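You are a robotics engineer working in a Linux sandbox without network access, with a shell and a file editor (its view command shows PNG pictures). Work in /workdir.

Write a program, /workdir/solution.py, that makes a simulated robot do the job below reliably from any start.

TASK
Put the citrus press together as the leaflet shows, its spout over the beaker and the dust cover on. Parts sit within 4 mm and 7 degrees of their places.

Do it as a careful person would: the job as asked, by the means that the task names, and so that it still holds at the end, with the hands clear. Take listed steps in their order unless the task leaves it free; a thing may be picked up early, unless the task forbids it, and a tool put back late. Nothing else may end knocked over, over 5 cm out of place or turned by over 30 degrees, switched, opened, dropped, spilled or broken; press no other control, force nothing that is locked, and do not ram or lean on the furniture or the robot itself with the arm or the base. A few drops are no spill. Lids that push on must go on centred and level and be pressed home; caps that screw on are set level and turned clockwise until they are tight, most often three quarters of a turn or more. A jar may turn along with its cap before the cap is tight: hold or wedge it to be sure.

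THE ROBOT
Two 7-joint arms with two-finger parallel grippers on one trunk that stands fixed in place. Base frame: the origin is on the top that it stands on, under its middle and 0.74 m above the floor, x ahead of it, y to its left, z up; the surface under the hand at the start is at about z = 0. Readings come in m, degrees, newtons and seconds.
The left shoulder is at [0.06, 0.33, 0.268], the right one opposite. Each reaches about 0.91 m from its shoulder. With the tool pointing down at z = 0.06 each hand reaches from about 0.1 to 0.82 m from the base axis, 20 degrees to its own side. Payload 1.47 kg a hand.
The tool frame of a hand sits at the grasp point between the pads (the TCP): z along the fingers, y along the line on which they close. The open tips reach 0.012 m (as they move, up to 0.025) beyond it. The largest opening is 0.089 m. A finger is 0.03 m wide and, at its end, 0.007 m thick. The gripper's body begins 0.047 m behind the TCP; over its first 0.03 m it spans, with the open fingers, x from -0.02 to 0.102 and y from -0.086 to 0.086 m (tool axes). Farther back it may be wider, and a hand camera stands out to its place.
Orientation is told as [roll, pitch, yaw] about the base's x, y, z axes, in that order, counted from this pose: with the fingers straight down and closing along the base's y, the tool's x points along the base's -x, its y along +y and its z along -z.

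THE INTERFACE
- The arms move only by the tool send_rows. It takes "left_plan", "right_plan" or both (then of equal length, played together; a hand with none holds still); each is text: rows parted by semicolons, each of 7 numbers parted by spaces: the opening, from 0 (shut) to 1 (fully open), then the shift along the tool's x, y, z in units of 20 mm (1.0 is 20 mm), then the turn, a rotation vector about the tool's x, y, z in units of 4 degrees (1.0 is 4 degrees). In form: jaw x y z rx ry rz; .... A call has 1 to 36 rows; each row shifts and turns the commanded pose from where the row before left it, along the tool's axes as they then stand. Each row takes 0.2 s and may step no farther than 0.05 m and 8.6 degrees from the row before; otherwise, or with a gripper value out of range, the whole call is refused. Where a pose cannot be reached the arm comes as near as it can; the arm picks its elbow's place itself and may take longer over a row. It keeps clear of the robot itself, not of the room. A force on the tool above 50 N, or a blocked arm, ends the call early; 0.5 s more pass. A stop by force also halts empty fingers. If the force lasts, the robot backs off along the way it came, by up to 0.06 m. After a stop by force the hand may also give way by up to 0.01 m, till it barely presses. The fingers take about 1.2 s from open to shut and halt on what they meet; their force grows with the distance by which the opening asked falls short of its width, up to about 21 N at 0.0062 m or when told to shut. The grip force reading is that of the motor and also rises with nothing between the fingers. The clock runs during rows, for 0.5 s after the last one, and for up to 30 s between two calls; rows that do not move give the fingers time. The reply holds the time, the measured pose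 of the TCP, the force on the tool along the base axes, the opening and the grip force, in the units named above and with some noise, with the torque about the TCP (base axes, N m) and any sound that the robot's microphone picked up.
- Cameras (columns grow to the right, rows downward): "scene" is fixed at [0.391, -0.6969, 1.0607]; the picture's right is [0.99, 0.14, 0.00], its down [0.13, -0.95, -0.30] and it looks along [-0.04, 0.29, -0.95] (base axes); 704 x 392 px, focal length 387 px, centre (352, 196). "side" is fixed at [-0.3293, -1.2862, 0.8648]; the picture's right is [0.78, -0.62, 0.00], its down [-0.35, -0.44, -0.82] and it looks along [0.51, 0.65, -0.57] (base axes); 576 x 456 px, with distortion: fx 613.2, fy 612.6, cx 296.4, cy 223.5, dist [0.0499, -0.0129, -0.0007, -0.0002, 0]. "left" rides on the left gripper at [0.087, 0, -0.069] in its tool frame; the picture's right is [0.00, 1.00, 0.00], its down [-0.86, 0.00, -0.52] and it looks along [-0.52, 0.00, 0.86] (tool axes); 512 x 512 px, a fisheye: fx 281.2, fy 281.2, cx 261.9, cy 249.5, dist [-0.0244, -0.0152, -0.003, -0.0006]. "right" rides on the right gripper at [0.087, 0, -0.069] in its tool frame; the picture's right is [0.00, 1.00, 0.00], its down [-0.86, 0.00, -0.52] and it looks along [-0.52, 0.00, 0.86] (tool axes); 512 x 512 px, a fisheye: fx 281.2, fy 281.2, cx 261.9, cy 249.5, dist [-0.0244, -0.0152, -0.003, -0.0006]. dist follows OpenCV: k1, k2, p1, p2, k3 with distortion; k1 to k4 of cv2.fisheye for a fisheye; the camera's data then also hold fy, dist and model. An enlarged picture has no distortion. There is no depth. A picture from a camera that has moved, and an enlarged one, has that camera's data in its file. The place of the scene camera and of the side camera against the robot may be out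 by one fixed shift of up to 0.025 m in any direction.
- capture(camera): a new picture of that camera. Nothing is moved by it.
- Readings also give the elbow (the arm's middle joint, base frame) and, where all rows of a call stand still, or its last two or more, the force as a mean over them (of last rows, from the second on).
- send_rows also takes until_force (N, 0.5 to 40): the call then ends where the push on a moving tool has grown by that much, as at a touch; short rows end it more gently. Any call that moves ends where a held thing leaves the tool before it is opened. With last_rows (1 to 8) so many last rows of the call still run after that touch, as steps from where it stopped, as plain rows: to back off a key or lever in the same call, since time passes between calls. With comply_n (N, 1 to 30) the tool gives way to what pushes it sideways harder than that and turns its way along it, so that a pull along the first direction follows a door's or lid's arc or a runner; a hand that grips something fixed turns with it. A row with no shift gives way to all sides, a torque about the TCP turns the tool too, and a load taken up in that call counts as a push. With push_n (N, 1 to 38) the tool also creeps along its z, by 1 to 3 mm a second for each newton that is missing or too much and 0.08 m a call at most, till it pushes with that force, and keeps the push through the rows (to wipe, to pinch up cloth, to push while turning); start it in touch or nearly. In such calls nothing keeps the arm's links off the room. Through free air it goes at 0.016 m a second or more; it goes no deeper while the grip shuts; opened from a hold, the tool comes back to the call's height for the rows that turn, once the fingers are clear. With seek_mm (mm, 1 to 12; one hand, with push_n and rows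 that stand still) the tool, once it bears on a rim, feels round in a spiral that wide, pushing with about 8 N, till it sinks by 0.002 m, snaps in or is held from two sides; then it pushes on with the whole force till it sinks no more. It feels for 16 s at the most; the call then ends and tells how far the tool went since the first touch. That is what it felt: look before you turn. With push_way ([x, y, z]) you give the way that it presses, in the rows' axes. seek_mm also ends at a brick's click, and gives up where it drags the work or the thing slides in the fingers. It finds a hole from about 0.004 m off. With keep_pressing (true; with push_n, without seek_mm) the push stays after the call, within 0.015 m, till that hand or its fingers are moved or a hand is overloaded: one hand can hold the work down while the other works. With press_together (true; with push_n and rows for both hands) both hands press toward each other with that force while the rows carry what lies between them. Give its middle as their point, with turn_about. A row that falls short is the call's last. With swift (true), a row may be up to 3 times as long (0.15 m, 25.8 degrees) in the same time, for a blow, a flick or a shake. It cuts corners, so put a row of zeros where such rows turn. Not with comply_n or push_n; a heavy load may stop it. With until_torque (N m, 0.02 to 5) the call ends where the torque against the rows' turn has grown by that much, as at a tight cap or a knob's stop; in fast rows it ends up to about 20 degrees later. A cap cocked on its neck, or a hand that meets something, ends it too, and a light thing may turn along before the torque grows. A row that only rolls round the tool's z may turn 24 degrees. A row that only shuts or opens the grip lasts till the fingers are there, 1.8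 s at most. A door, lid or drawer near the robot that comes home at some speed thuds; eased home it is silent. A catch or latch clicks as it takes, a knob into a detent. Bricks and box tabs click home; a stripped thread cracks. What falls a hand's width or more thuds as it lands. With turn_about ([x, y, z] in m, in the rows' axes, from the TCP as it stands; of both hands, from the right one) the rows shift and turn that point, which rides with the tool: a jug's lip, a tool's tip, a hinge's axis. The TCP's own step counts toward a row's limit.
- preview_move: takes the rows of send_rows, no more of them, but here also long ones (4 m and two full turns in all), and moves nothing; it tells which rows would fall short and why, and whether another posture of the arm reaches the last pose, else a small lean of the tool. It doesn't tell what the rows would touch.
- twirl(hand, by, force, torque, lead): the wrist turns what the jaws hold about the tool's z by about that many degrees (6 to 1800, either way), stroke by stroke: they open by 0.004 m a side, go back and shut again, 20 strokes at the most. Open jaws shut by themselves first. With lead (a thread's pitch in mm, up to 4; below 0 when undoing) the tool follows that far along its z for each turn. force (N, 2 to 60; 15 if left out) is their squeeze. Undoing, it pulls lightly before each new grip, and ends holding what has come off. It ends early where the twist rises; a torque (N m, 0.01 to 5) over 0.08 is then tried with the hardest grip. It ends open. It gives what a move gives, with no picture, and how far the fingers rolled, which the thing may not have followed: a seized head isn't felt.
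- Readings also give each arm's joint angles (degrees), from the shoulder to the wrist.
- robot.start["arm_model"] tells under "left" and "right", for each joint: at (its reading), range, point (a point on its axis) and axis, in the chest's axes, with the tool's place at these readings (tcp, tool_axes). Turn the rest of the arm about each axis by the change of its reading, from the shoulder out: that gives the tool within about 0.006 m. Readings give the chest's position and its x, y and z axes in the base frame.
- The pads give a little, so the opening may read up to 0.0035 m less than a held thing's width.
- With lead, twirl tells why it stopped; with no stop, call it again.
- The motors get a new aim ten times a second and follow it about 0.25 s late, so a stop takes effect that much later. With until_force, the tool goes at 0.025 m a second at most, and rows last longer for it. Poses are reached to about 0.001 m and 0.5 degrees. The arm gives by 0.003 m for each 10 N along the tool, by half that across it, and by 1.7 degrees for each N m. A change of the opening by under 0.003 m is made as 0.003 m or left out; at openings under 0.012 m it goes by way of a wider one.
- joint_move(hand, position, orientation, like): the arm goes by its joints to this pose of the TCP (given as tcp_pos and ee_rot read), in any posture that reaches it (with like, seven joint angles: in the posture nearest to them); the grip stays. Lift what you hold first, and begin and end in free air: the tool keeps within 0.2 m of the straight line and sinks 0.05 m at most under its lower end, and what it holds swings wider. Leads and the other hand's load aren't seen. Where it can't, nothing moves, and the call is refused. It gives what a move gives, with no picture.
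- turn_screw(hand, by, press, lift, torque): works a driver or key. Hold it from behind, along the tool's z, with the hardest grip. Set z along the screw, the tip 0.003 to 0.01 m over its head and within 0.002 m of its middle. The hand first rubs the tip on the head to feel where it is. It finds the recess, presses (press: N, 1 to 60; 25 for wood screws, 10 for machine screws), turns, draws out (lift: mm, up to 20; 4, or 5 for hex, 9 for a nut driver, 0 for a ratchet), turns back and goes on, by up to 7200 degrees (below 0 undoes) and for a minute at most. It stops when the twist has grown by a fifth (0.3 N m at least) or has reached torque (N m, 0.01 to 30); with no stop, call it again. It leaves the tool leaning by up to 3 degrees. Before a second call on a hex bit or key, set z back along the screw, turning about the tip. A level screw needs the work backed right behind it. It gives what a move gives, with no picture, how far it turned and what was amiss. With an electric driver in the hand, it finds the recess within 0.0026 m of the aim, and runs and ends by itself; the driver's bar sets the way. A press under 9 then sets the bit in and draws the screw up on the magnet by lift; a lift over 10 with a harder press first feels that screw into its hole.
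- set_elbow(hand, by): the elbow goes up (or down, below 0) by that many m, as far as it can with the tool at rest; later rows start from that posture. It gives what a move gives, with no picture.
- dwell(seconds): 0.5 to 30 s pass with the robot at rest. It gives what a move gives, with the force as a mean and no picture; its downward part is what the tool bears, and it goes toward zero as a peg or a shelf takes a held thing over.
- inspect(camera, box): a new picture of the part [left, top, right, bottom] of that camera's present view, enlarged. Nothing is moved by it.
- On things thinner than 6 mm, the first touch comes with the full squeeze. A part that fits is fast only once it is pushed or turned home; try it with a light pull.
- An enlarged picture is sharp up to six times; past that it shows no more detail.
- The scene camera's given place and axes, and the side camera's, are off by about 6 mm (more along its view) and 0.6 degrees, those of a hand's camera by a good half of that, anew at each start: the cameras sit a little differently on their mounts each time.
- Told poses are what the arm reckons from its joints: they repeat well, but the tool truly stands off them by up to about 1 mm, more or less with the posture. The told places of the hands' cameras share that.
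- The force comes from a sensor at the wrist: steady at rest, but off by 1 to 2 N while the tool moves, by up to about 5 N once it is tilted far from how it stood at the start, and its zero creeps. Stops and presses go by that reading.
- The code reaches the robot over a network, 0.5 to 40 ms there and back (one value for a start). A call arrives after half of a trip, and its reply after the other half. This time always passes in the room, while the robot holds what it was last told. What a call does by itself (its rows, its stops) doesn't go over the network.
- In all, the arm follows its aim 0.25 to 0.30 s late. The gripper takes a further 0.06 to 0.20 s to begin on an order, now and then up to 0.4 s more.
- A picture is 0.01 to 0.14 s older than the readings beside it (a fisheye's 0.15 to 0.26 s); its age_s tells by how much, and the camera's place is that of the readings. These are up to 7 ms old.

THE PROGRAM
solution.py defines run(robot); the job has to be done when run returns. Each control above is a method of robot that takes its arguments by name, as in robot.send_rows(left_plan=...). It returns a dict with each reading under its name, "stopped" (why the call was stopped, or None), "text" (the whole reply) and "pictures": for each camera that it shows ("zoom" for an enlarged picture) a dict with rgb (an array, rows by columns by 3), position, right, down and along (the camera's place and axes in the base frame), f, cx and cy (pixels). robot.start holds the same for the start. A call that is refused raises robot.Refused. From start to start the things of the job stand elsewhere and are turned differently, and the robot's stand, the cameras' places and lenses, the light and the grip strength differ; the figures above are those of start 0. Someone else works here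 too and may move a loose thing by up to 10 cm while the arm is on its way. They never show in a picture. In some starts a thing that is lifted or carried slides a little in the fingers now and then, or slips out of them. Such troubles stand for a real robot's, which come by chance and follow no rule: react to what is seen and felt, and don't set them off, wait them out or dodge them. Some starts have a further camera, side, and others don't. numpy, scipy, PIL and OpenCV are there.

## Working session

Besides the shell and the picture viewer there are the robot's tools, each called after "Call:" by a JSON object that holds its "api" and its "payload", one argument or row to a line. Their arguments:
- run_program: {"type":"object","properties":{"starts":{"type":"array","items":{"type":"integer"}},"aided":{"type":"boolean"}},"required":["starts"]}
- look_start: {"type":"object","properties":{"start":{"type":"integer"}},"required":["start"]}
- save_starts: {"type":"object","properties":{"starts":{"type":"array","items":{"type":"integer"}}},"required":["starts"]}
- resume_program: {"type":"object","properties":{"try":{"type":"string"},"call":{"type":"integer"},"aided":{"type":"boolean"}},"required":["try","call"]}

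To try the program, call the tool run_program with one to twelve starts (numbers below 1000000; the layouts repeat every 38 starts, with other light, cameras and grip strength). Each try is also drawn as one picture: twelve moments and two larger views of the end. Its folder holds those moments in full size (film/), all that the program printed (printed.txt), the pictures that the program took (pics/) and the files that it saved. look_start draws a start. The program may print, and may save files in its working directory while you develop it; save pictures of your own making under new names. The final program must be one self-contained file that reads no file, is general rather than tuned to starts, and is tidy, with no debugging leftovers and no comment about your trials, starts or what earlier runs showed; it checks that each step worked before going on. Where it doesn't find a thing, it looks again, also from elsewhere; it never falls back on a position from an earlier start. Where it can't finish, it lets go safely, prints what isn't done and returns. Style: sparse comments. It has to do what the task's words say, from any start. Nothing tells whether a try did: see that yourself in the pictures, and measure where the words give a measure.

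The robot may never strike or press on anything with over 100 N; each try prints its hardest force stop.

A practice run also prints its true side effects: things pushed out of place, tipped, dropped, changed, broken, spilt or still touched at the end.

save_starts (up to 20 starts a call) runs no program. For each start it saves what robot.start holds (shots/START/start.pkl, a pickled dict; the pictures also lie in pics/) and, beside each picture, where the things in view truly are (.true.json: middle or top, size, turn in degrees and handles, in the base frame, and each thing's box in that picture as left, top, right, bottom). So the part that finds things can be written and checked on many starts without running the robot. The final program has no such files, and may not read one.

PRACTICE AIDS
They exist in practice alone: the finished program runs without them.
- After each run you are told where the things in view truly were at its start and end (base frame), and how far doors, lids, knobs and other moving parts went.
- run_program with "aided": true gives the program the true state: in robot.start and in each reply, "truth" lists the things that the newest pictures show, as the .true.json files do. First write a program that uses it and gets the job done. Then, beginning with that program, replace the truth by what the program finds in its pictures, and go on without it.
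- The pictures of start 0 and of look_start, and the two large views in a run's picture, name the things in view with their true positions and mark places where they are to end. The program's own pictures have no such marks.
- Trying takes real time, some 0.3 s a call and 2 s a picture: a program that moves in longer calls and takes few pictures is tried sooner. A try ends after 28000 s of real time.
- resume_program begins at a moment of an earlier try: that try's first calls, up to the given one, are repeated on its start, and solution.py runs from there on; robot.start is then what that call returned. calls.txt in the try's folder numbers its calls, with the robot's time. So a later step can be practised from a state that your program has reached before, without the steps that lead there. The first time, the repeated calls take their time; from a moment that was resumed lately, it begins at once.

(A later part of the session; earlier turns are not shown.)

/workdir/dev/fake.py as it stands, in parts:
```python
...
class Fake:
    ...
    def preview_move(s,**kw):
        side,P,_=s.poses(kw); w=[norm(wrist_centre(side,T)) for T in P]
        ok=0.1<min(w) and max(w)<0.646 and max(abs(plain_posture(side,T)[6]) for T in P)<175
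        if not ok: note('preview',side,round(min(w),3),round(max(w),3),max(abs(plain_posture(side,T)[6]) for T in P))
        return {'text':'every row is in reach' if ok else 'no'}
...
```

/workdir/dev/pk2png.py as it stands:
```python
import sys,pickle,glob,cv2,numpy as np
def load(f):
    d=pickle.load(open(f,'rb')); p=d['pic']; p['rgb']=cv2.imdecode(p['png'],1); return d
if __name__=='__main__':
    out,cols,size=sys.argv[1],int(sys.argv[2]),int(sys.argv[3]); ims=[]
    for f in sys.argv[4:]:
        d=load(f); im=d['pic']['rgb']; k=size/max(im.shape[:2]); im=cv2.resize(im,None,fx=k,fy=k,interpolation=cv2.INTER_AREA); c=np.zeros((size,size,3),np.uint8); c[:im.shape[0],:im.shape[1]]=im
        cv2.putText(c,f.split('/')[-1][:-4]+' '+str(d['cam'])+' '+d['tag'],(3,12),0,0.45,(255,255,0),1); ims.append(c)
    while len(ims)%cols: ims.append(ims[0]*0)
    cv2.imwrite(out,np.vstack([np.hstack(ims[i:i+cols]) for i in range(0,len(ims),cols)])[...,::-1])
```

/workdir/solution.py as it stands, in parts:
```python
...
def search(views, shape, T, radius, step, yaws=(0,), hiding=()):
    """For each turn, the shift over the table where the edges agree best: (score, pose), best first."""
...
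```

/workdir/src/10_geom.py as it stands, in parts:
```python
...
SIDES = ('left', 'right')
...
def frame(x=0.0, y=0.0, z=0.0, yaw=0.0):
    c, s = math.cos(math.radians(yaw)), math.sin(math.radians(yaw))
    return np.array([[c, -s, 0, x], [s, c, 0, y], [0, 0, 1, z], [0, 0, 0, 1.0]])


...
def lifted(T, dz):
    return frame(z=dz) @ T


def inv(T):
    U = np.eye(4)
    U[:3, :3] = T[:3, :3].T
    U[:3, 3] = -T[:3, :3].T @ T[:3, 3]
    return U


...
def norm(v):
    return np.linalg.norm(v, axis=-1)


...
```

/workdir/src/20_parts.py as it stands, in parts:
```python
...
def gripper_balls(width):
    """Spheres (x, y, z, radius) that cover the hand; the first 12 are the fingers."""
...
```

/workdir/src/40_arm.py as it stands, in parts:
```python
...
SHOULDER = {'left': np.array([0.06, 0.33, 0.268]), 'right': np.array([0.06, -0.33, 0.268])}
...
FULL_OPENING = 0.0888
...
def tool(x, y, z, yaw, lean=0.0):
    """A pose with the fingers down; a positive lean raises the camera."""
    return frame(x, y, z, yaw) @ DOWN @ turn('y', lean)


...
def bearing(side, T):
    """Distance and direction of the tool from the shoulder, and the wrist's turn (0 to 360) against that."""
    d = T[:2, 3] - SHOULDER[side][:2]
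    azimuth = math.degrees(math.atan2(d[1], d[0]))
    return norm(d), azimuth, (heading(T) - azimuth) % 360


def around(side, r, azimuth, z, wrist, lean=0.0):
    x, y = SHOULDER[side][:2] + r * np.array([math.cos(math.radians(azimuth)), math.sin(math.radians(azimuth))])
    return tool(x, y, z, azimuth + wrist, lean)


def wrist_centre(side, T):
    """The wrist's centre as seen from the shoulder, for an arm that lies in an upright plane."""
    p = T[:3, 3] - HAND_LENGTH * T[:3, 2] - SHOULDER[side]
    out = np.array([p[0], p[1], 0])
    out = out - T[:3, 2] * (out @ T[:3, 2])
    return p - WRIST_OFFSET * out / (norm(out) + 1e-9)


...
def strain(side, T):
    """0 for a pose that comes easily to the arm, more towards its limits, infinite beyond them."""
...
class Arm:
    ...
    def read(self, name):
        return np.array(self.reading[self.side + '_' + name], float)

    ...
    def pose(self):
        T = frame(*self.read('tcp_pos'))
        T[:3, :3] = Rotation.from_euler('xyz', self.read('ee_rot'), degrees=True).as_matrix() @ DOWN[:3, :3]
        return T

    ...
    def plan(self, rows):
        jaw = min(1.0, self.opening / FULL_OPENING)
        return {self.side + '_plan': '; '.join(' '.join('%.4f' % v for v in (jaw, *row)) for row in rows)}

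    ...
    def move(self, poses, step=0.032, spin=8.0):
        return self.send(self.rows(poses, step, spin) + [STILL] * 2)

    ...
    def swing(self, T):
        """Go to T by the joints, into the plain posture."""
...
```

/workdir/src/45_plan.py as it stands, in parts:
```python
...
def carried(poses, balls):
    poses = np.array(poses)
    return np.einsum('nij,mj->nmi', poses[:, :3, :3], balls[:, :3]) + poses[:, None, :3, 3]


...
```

```bash
cd /workdir && cp solution.py tmp/sol_016.py && cat > dev/probe_reach.py <<'E'
import json,re
def short_rows(arm,poses,lead):
    rows=arm.rows(lead,10,100); n=len(rows)
    class A: pass
    save=arm.reading
    T=lead[-1]; more=[]
    for G in poses:
        D=inv(T)@G; more.append([*(D[:3,3]/0.02),*(Rotation.from_matrix(D[:3,:3]).as_rotvec(degrees=True)/4)]); T=G
    try: t=arm.robot.preview_move(**arm.plan(rows+more))['text']
    except arm.robot.Refused as e: return 'REFUSED '+str(e)
    return n,t
def run(robot):
    arms={s:Arm(robot,s) for s in SIDES}; L,R=arms['left'],arms['right']
    for a in arms.values(): a.move([lifted(a.pose,0.38-a.pose[2,3])])
    L.swing(around('left',0.56,115,0.35,180))
    R.swing(around('right',0.33,0,0.3,180))
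    out=[]
    rs=np.arange(0.26,0.075,-0.007)
    for z in (0.02,0.06,0.11,0.17):
        for w in range(30,331,30):
            for lean in (-45,-35,-24,-12,0,12,24,35,50):
                lead=[around('right',0.33,0,0.3,(w+180)/2),around('right',0.33,0,0.3,w),around('right',0.33,0,0.3,w,lean),around('right',0.3,0,z,w,lean)]
                out.append(('near',z,w,lean,short_rows(R,[around('right',r,0,z,w,lean) for r in rs],lead)))
    for r in (0.25,0.35,0.45,0.55,0.65):
        for w in range(30,331,30):
            for leans in (range(5,101,5),range(-5,-61,-5)):
                lead=[around('right',0.33,0,0.3,(w+180)/2),around('right',0.33,0,0.3,w),around('right',r,0,0.04,w)]
                out.append(('lean',r,w,list(leans),short_rows(R,[around('right',r,0,0.04,w,l) for l in leans],lead)))
    json.dump(out,open('out.json','w'))
    R.swing(around('right',0.56,-115,0.35,180)); L.swing(around('left',0.4,-20,0.3,180))
    xs=np.arange(0.3,0.0,-0.012)
    for y in (0.2,0.15,0.1,0.05,0,-0.05,-0.1,-0.15,-0.2,-0.25,-0.3,-0.35):
        for w in (90,135,180,225,270):
            for lean in (-24,0,24):
                def P(x):
                    az=bearing('left',frame(x,y))[1]; return tool(x,y,0.03,az+w,lean)
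                lead=[around('left',0.4,-20,0.3,w),around('left',0.4,-20,0.3,w,lean),P(0.3)]
                out.append(('cross',y,w,lean,short_rows(L,[P(x) for x in xs],lead)))
    json.dump(out,open('out.json','w'))
E
cat src/10_geom.py src/20_parts.py src/30_vision.py src/40_arm.py dev/probe_reach.py > solution.py; python -m py_compile solution.py
```

```text
(no output)
```

Call:
{"api": "run_program", "payload": {
  "starts": [0],
  "aided": true
}}

```text
start 0: the program ran to its end; ended at 25 s after 696 calls; force stops 0; side effects: none; picture: runs/017_start0/film.png
truly, at the start (base frame, m): citrus press base middle [0.396, -0.301, 0.057], turned -81.0 degrees; drip dish middle [0.186, -0.214, 0.01], turned -125.0 degrees; juice beaker middle [0.468, -0.652, 0.033], turned 21.0 degrees; drive spindle middle [0.38, -0.19, 0.027], turned -73.0 degrees; spouted juice bowl middle [0.469, -0.029, 0.023], turned 177.0 degrees; pulp strainer middle [0.294, -0.062, 0.015], turned -29.0 degrees; pulp paddle middle [0.22, -0.402, 0.006], turned -179.0 degrees; small reamer cone middle [0.169, -0.327, 0.019], turned -138.0 degrees; large reamer cone middle [0.229, -0.57, 0.024], turned 174.0 degrees; dust cover middle [0.408, -0.463, 0.043], turned -98.0 degrees; oregano pot middle [0.425, 0.13, 0.043], turned -85.0 degrees; paprika pot middle [0.335, 0.13, 0.043], turned -82.0 degrees; terracotta sample middle [0.23, -0.9, 0.008], turned -85.0 degrees; brown mailer left inner wall middle [0.103, -0.917, 0.002], turned to 0.0 degrees (shut 90.0, open 0.0); pepper pot middle [0.35, 0.215, 0.043], turned -76.0 degrees; turmeric pot middle [0.44, 0.215, 0.043], turned -102.0 degrees
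truly, at the end (base frame, m): citrus press base middle [0.396, -0.301, 0.057], turned -81.0 degrees; drip dish middle [0.186, -0.214, 0.01], turned -125.0 degrees; juice beaker middle [0.468, -0.652, 0.033], turned 21.0 degrees; drive spindle middle [0.38, -0.19, 0.027], turned -73.0 degrees; spouted juice bowl middle [0.469, -0.029, 0.023], turned 177.0 degrees; pulp strainer middle [0.294, -0.062, 0.015], turned -29.0 degrees; pulp paddle middle [0.22, -0.402, 0.006], turned -179.0 degrees; small reamer cone middle [0.169, -0.327, 0.019], turned -138.0 degrees; large reamer cone middle [0.229, -0.57, 0.024], turned 174.0 degrees; dust cover middle [0.408, -0.463, 0.043], turned -98.0 degrees; turmeric pot middle [0.44, 0.215, 0.043], turned -102.0 degrees; oregano pot middle [0.425, 0.13, 0.043], turned -85.0 degrees; pepper pot middle [0.35, 0.215, 0.043], turned -76.0 degrees; paprika pot middle [0.335, 0.13, 0.043], turned -82.0 degrees; juniper pot middle [0.26, 0.215, 0.043], turned -93.0 degrees; cumin pot middle [0.255, 0.3, 0.043], turned -96.0 degrees
truly, parts that move: brown mailer left inner wall turns from 90 (shut) to 0 (open) degrees: 0 at the start, 0 to 0 on the way, 0 at the end; brown mailer left wall top turns from 90 (shut) to 0 (open) degrees: 0 at the start, 0 to 0 on the way, 0 at the end; brown mailer left back ear turns from 90 (shut) to 0 (open) degrees: 0 at the start, 0 to 0 on the way, 0 at the end; brown mailer left front ear turns from 90 (shut) to 0 (open) degrees: -0 at the start, -0 to -0 on the way, -0 at the end
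```

```bash
cd /workdir && cp tmp/sol_016.py solution.py; cp runs/017_start0/out.json tmp/reach.json; python3 - <<'E'
import json,re,collections
import numpy as np
O=json.load(open('tmp/reach.json'))
why=collections.Counter()
def first(res):
    if isinstance(res,str): return None,'R'
    n,t=res
    if 'every row is in reach' in t: return 99,' '
    m=re.search(r'row (\d+): ([^;]*);',t); why[re.sub(r'[\d.]+','#',m[2])]+=1
    k='b' if 'body' in m[2] else 'j' if 'joint' in m[2] else 'o'
    return int(m[1])-n-1,k
rs=np.arange(0.26,0.075,-0.007)
for z in (0.02,0.06,0.11,0.17):
    print('z',z,'  lean -45 -35 -24 -12 0 12 24 35 50')
    for w in range(30,331,30):
        row=[]
        for o in O:
            if o[:3]==['near',z,w]:
                i,k=first(o[4]); row.append('   ok' if i==99 else '  -- ' if i is None or i<=0 else ' %3d%s'%(rs[i-1]*1000,k))
        print('  w%3d'%w,''.join(row))
print('leans')
for r in (0.25,0.35,0.45,0.55,0.65):
    row=[]
    for w in range(30,331,30):
        s=[]
        for o in O:
            if o[:3]==['lean',r,w]:
                i,k=first(o[4]); s.append('%d'%o[3][-1] if i==99 else '-' if i is None or i<=0 else '%d%s'%(o[3][i-1],k))
        row.append('%4s/%-4s'%tuple(s))
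    print(r,' '.join(row))
xs=np.arange(0.3,0.0,-0.012)
print('cross: min x; w 90..270 x lean -24 0 24')
for y in (0.2,0.15,0.1,0.05,0,-0.05,-0.1,-0.15,-0.2,-0.25,-0.3,-0.35):
    row=[]
    for o in O:
        if o[:2]==['cross',y]:
            i,k=first(o[4]); row.append(('|' if o[3]==-24 else '')+('  ok' if i==99 else ' -- ' if i is None or i<=0 else '%3d%s'%(xs[i-1]*1000,k)))
    print('%5.2f'%y,''.join(row))
print(why)
E
```

```text
z 0.02   lean -45 -35 -24 -12 0 12 24 35 50
  w 30   --  246b 196b 231j 196j 154j 140b 119b 105b
  w 60  189b 189b 196j 196j 196b 161b 133b 140b 133b
  w 90  154b 161b 168b 175b 182b 175b 168b 161b 154b
  w120  133b 133b 133b 147b 182b 196j 203b 196b 189b
  w150  105b 105b 105b 133b 182b 224b 210b 224b 239j
  w180    ok   ok  91b 126b 182b 217j 224b 246b  -- 
  w210  105b 105b 105b 126j 182b 210j 189b 203b 231b
  w240  133b 133b 133b 147b 182b 196j 196j 189b 189b
  w270  154b 161b 168b 175b 182b 175b 168b 161b 154b
  w300  189b 196j 210b 196j 182b 147b 133b 133b 133b
  w330  239b 224b 210b 224b 182b 147b 126b 112b 105b
z 0.06   lean -45 -35 -24 -12 0 12 24 35 50
  w 30   --  253j  --  239b 189j 147j 133b 119b 119b
  w 60  175b 203b 217b 203b 161j 140j 140b 140b 140b
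  w 90  147b 154b 154b 161j 161j 161b 154b 154b 154b
  w120  140b 140b 140b 140b 161j 189j 196j 203b 175b
  w150  119b 119b 119b 112j 161j 217j 253j 253b  -- 
  w180   91b  84b  91b 112b 161j 224j 260b 260b  -- 
  w210  119b 119b 119b 112j 161j 210j 253j 217b 231b
  w240  140b 140b 140b 140b 161j 189j 203j 203b 175b
  w270  147b 147b 154b 161b 161j 161j 154b 154b 147b
  w300  182b 189j 196j 189j 161j 140b 140b 140b 140b
  w330  260b 253b 260b 210j 161j 140b 126b 119b 119b
z 0.11   lean -45 -35 -24 -12 0 12 24 35 50
  w 30   --   --  260b 210j 161j 140b 126b 105b 105b
  w 60  175b 182j 182j 161j 133j 126b 126b 126b 126b
  w 90  147b 154b 154b 154b 154b 154b 161b 147b 140b
  w120  126b 126b 126b 126b 140b 147j 161b 168b 175b
  w150  105b 112b 105b 112b 133j 182j 246j  --   -- 
  w180    ok   ok  84b 112b 133j 196j 260j  --   -- 
  w210  105b 105b 105b 105b 133j 189j 239j  --  224b
  w240  126b 126b 126b 126b 133j 161j 182j 182j 175b
  w270  140b 147b 154b 154b 154b 154b 154b 154b 140b
  w300  175b 168b 161b 147j 140b 126b 126b 126b 126b
  w330   --   --  246j 182j 154b 140b 126b 112b 105b
z 0.17   lean -45 -35 -24 -12 0 12 24 35 50
  w 30   --  246j 189j 154b 161b 147b 126b 105b  91b
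  w 60  168b 168b 147b 140b 133b 126b 126b 126b 119b
  w 90  140b 140b 140b 140b 147b 140b 140b 140b 140b
  w120  126b 126b 126b 126b 133b 147b 154b 161b 161b
  w150   98b 105b 105b 105b 119b 133b 161b 217j  -- 
  w180    ok   ok  91b 105b 126b 147b 210j  --   -- 
  w210   98b  98b 105b 112b 126b 147b 189j 246j  -- 
  w240  119b 126b 126b 126b 133b 140b 154b 154b 168b
  w270  140b 140b 140b 154b 154b 140b 147b 140b 140b
  w300  168b 161b 154b 147b 140b 126b 126b 126b 126b
  w330   --  217j 161b 147b 147b 133b 126b 112b  98b
leans
0.25  100/-20b  100/-60   100/-60   100/-60   45b/-60   30b/-60   100/-60   100/-60   100/-60   100/-60   100/-45b
0.35  100/-60   100/-60   100/-60   100/-60   100/-60   70b/-60   100/-60   100/-60   100/-60   100/-60   100/-60 
0.45  75o/-60   100/-60   100/-60   100/-60   100/-60   100/-60   100/-60   100/-60   100/-60   100/-60   75o/-60 
0.55  45o/-60   70o/-60   100/-60   100/-60   100/-45o  100/-40o  100/-45o  100/-60   100/-60   70o/-60   45o/-60 
0.65  20o/-60   30o/-60   85o/-60   100/-30o  100/-20o  100/-15o  100/-20o  100/-30o  85o/-60   30o/-60   20o/-60 
cross: min x; w 90..270 x lean -24 0 24
 0.20 |155b179j155b|  ok179j239j|  ok179j239b|  ok191b251b|155b191b143b
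 0.15 |  ok  ok  ok|  ok  ok191j| 47b  ok179b|  ok  ok203b|  ok 95b  ok
 0.10 | 71b 47b 47b|119b 83b  ok| 47b 47b  ok| 71b  ok 47b| 47b 47b 71b
 0.05 |167b119b 71b| 95b 95b 59b|119b107b107b| 95b 95b119b| 71b 71b119b
 0.00 |155b131b 71b|119b107b107b|119b119b119b| 95b 95b 95b| 47b 71b119b
-0.05 | 95b 71b 71b|119b107b107b| 95b 83b107b| 35b 59b107b| 71b 71b 95b
-0.10 | 71b 35b 35b| 47b 47b 71b|  ok  ok 47b|  ok  ok 83b| 35b 35b 71b
-0.15 |  ok  ok  ok|167o  ok  ok|131o  ok  ok| 35o  ok 23b|  ok  ok  ok
-0.20 |203o119b107b|251o179b  ok|191o131b 71b|155b155b  ok|107b119b203o
-0.25 |300o215b143b|275o203b167b| -- 191b167b|179b191b215b|143b143b300o
-0.30 | -- 239b191b| -- 203o179b| -- 227b227b| -- 203o215o|155b203o -- 
-0.35 | -- 227o -- | -- 227o203b| -- 227o239b| -- 227o -- | -- 227o -- 
Counter({"the arm would meet the robot's body": 418, 'joint # at its end (# is at the shoulder)': 45, 'joint #, # at its end (# is at the shoulder)': 44, 'the arm is stretched': 29, 'the arm would meet the other arm': 24, 'joint #, #, # at its end (# is at the shoulder)': 2})
```

```bash
cd /workdir && grep -B4 'missed the strainer' runs/016_start4/log.txt | cut -c1-200; cat > dev/e10.py <<'E'
exec(open('dev/data.py').read())
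import json,re
O=json.load(open('tmp/reach.json'))
rs=np.arange(0.26,0.075,-0.007)
B=gripper_balls(FULL_OPENING)
def first(res):
    n,t=res
    if 'every row is in reach' in t: return len(rs)
    return int(re.search(r'row (\d+): ([^;]*);',t)[1])-n-1
for z in (0.02,0.06,0.11,0.17):
    print('z',z)
    for w in range(30,331,30):
        row=[]
        for o in O:
            if o[:3]==['near',z,w]:
                i=first(o[4])
                if i<=0: row.append('      --     '); continue
                T=around('right',rs[i-1],0,z,w,o[3]); W=carried([T],B)[0]
                d=norm(W[:,:2]-SHOULDER['right'][:2])-B[:,3]; k=d.argmin()
                row.append('%3d@%3d%s%3d  '%(d[k]*1e3,W[k,2]*1e3,'w' if np.isfinite(strain('right',T)) else '.',norm(wrist_centre('right',T))*1e3))
        print('%3d'%w,''.join(row))
E
python3 dev/e10.py
```

```text
[191 329s] WAY strainer 0.2 left 0 6 False
[198 339s] look strainer 0.68/1.00 (-0.9 -1.4 0.0|0.0 0.0 -0.2) ERR[-0.2 1.5 0.0]
[200 341s] look strainer 0.60/1.00 (-0.1 -0.4 0.0|0.0 0.0 -0.1) ERR[-0.4 1.1 0.0]
[203 346s] closed on strainer width 5.5 off (-0.1 0.2 0.5|0.1 -0.2 0.4) [0.1 0.  0.5]
[204 346s] MISHAP the fingers missed the strainer TRUE [0.281, 0.224, 0.015] z[0.0, 0.03] tilt 0 yaw -96.0
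z 0.02
 30       --      83@249. 95   63@275. 61  132@ 75w115  108@ 95w121   79@111.126   80@123.163   75@131.189   74@ 23.238  
 60  86@ 64w124   91@ 71.102  104@ 77. 97  112@ 81.101  121@ 82w121   98@ 81w117   81@ 27w132   89@ 20w179   82@ 23.231  
 90  75@ 64w175   78@ 71w146   81@ 77w122   85@ 81.107   92@ 82.107   85@ 81.107   81@ 77w122   78@ 71w146   77@ 60w192  
120  82@ 22w212   82@ 20w173   81@ 27w132   85@ 81.104  107@ 82.107  112@ 81.101  111@ 77.103   98@ 71.107   84@ 60w139  
150  74@ 22w218   74@ 20w176   74@ 17w129   90@115.106  123@108.107  126@293.109   75@275. 72   67@249. 80   69@199.105  
180  76@ 22w199   69@117w157   64@118w123   79@115.104  115@108.107  109@293. 94   61@275. 76   35@249. 98        --     
210  74@ 22w218   74@ 20w176   74@ 17w129   83@115. 99  123@108.107  113@293. 95   57@275. 56   53@249. 66   66@199.101  
240  82@ 22w212   82@ 20w173   81@ 27w132   85@ 81.104  107@ 82.107  112@ 81.101  104@ 77. 97   91@ 71.102   84@ 60w139  
270  75@ 64w175   78@ 71w146   81@ 77w122   85@ 81.107   92@ 82.107   85@ 81.107   81@ 77w122   78@ 71w146   77@ 60w192  
300  86@ 64w124   98@ 71.107  118@ 77.109  112@ 81.101  107@ 82.107   85@ 81.104   81@ 27w132   82@ 20w173   82@ 23.231  
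330  69@217. 97   67@249. 80   75@275. 72  125@ 75.109   95@ 95.107   73@111.119   67@123.150   68@131.183   74@ 23.238  
z 0.06
 30       --      89@289. 80        --     138@115w123  101@135w120   73@151.128   73@163.163   75@171.193   87@ 63.249  
 60  72@104.106  105@111.105  124@117w114  118@121w111   87@122. 94   79@121.107   88@ 67w144   89@ 60w181   89@ 63.233  
 90  69@104w166   71@111w142   68@117w115   72@121.101   71@122. 94   72@121.101   68@117w115   71@111w142   77@100w185  
120  89@ 62w216   89@ 60w181   88@ 67w144   79@121.107   87@122. 94  105@121. 98  104@117. 96  105@111.105   71@100w119  
150  87@ 62w231   87@ 60w193   87@ 57w150   69@155. 97  103@148. 94  120@333.102  114@315.100   89@289. 80        --     
180  88@ 62w213   76@157w168   64@158w132   65@155.102   94@148. 94  116@333.100   96@315. 91   49@289. 74        --     
210  87@ 62w231   87@ 60w193   87@ 57w150   69@155. 97  103@148. 94  113@333. 95  114@315.100   62@289. 49   66@239. 67  
240  89@ 62w216   89@ 60w181   88@ 67w144   79@121.107   87@122. 94  105@121. 98  111@117.102  105@111.105   71@100w119  
270  69@104w166   65@111w137   68@117w115   72@121.101   71@122. 94   72@121.101   68@117w115   71@111w142   71@100w182  
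300  79@104.109   91@111. 96  104@117. 96  105@121. 98   87@122. 94   79@121.107   88@ 67w144   89@ 60w181   89@ 63.233  
330  82@257. 82   89@289. 80  121@315.107  112@115. 95   75@135. 94   66@151.122   67@163.157   75@171.193   87@ 63.249  
z 0.11
 30       --           --     121@365w117  112@165w117   75@185w123   66@201.149   67@213.178   61@221.196   74@113.242  
 60  72@154w111   84@161.107   90@167.107   77@171.104   62@172.106   67@171w126   74@117w156   75@110.186   75@113.228  
 90  69@154w174   71@161w157   68@167w138   65@171w124   64@172w119   65@171w124   74@167w143   65@161w153   65@150w182  
120  75@112w213   75@110w186   74@117w156   67@171w126   68@172w110   64@171. 97   69@167. 97   70@161.101   71@150w118  
150  74@112w227   80@110w202   74@107w161   69@205w129   75@198.106   85@383. 97  107@365.105        --           --     
180  76@112w211   69@207w180   57@208w152   65@205w134   66@198.106   88@383. 98   96@365. 97        --           --     
210  74@112w227   74@110w196   74@107w161   62@205w125   75@198.106   92@383.102  101@365. 99        --      63@264. 36  
240  75@112w213   75@110w186   74@117w156   67@171w126   62@172.106   77@171.104   90@167.107   84@161.107   71@150w118  
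270  63@154w170   65@161w153   68@167w138   65@171w124   64@172w119   65@171w124   68@167w138   71@161w157   65@150w182  
300  72@154w111   70@161.101   69@167. 97   64@171. 97   68@172w110   67@171w126   74@117w156   75@110.186   75@113.228  
330       --           --     107@365.105   85@383. 97   69@185w119   66@201.149   67@213.178   68@221.202   74@113.242  
z 0.17
 30       --      83@399w110   57@425.118   58@443.137   75@245w172   73@261.198   67@273.217   61@281.229   62@173.252  
 60  65@214w142   70@221w144   55@227.144   57@231.149   62@232.159   67@231w176   74@177w197   75@170.218   68@173.243  
 90  63@214w197   59@221w186   54@227w175   51@231w166   57@232w165   51@231w166   54@227w175   59@221w186   65@210w203  
120  75@172w238   75@170w218   74@177w197   67@231w176   62@232.159   64@231.150   62@227w145   63@221w142   57@210w142  
150  68@172w246   74@170w229   74@167w203   62@265w176   62@258.155   38@443.133   35@425.116   62@399.100        --     
180  76@172w237   69@267w216   64@268w200   58@265w179   59@258.157   39@443.129   47@425.105        --           --     
210  68@172w246   68@170w224   74@167w203   69@265w179   68@258.157   51@443.136   57@425.118   83@399w110        --     
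240  68@172w233   75@170w218   74@177w197   67@231w176   62@232.159   57@231.149   62@227w145   56@221w142   64@210w142  
270  63@214w197   59@221w186   54@227w175   65@231w172   64@232w168   51@231w166   61@227w178   59@221w186   65@210w203  
300  65@214w142   63@221w142   62@227w145   64@231.150   68@232w162   67@231w176   74@177w197   75@170.218   75@173.247  
330       --      62@399.100   35@425.116   51@443.136   63@245w165   60@261.190   67@273.217   68@281.234   68@173.257  
```

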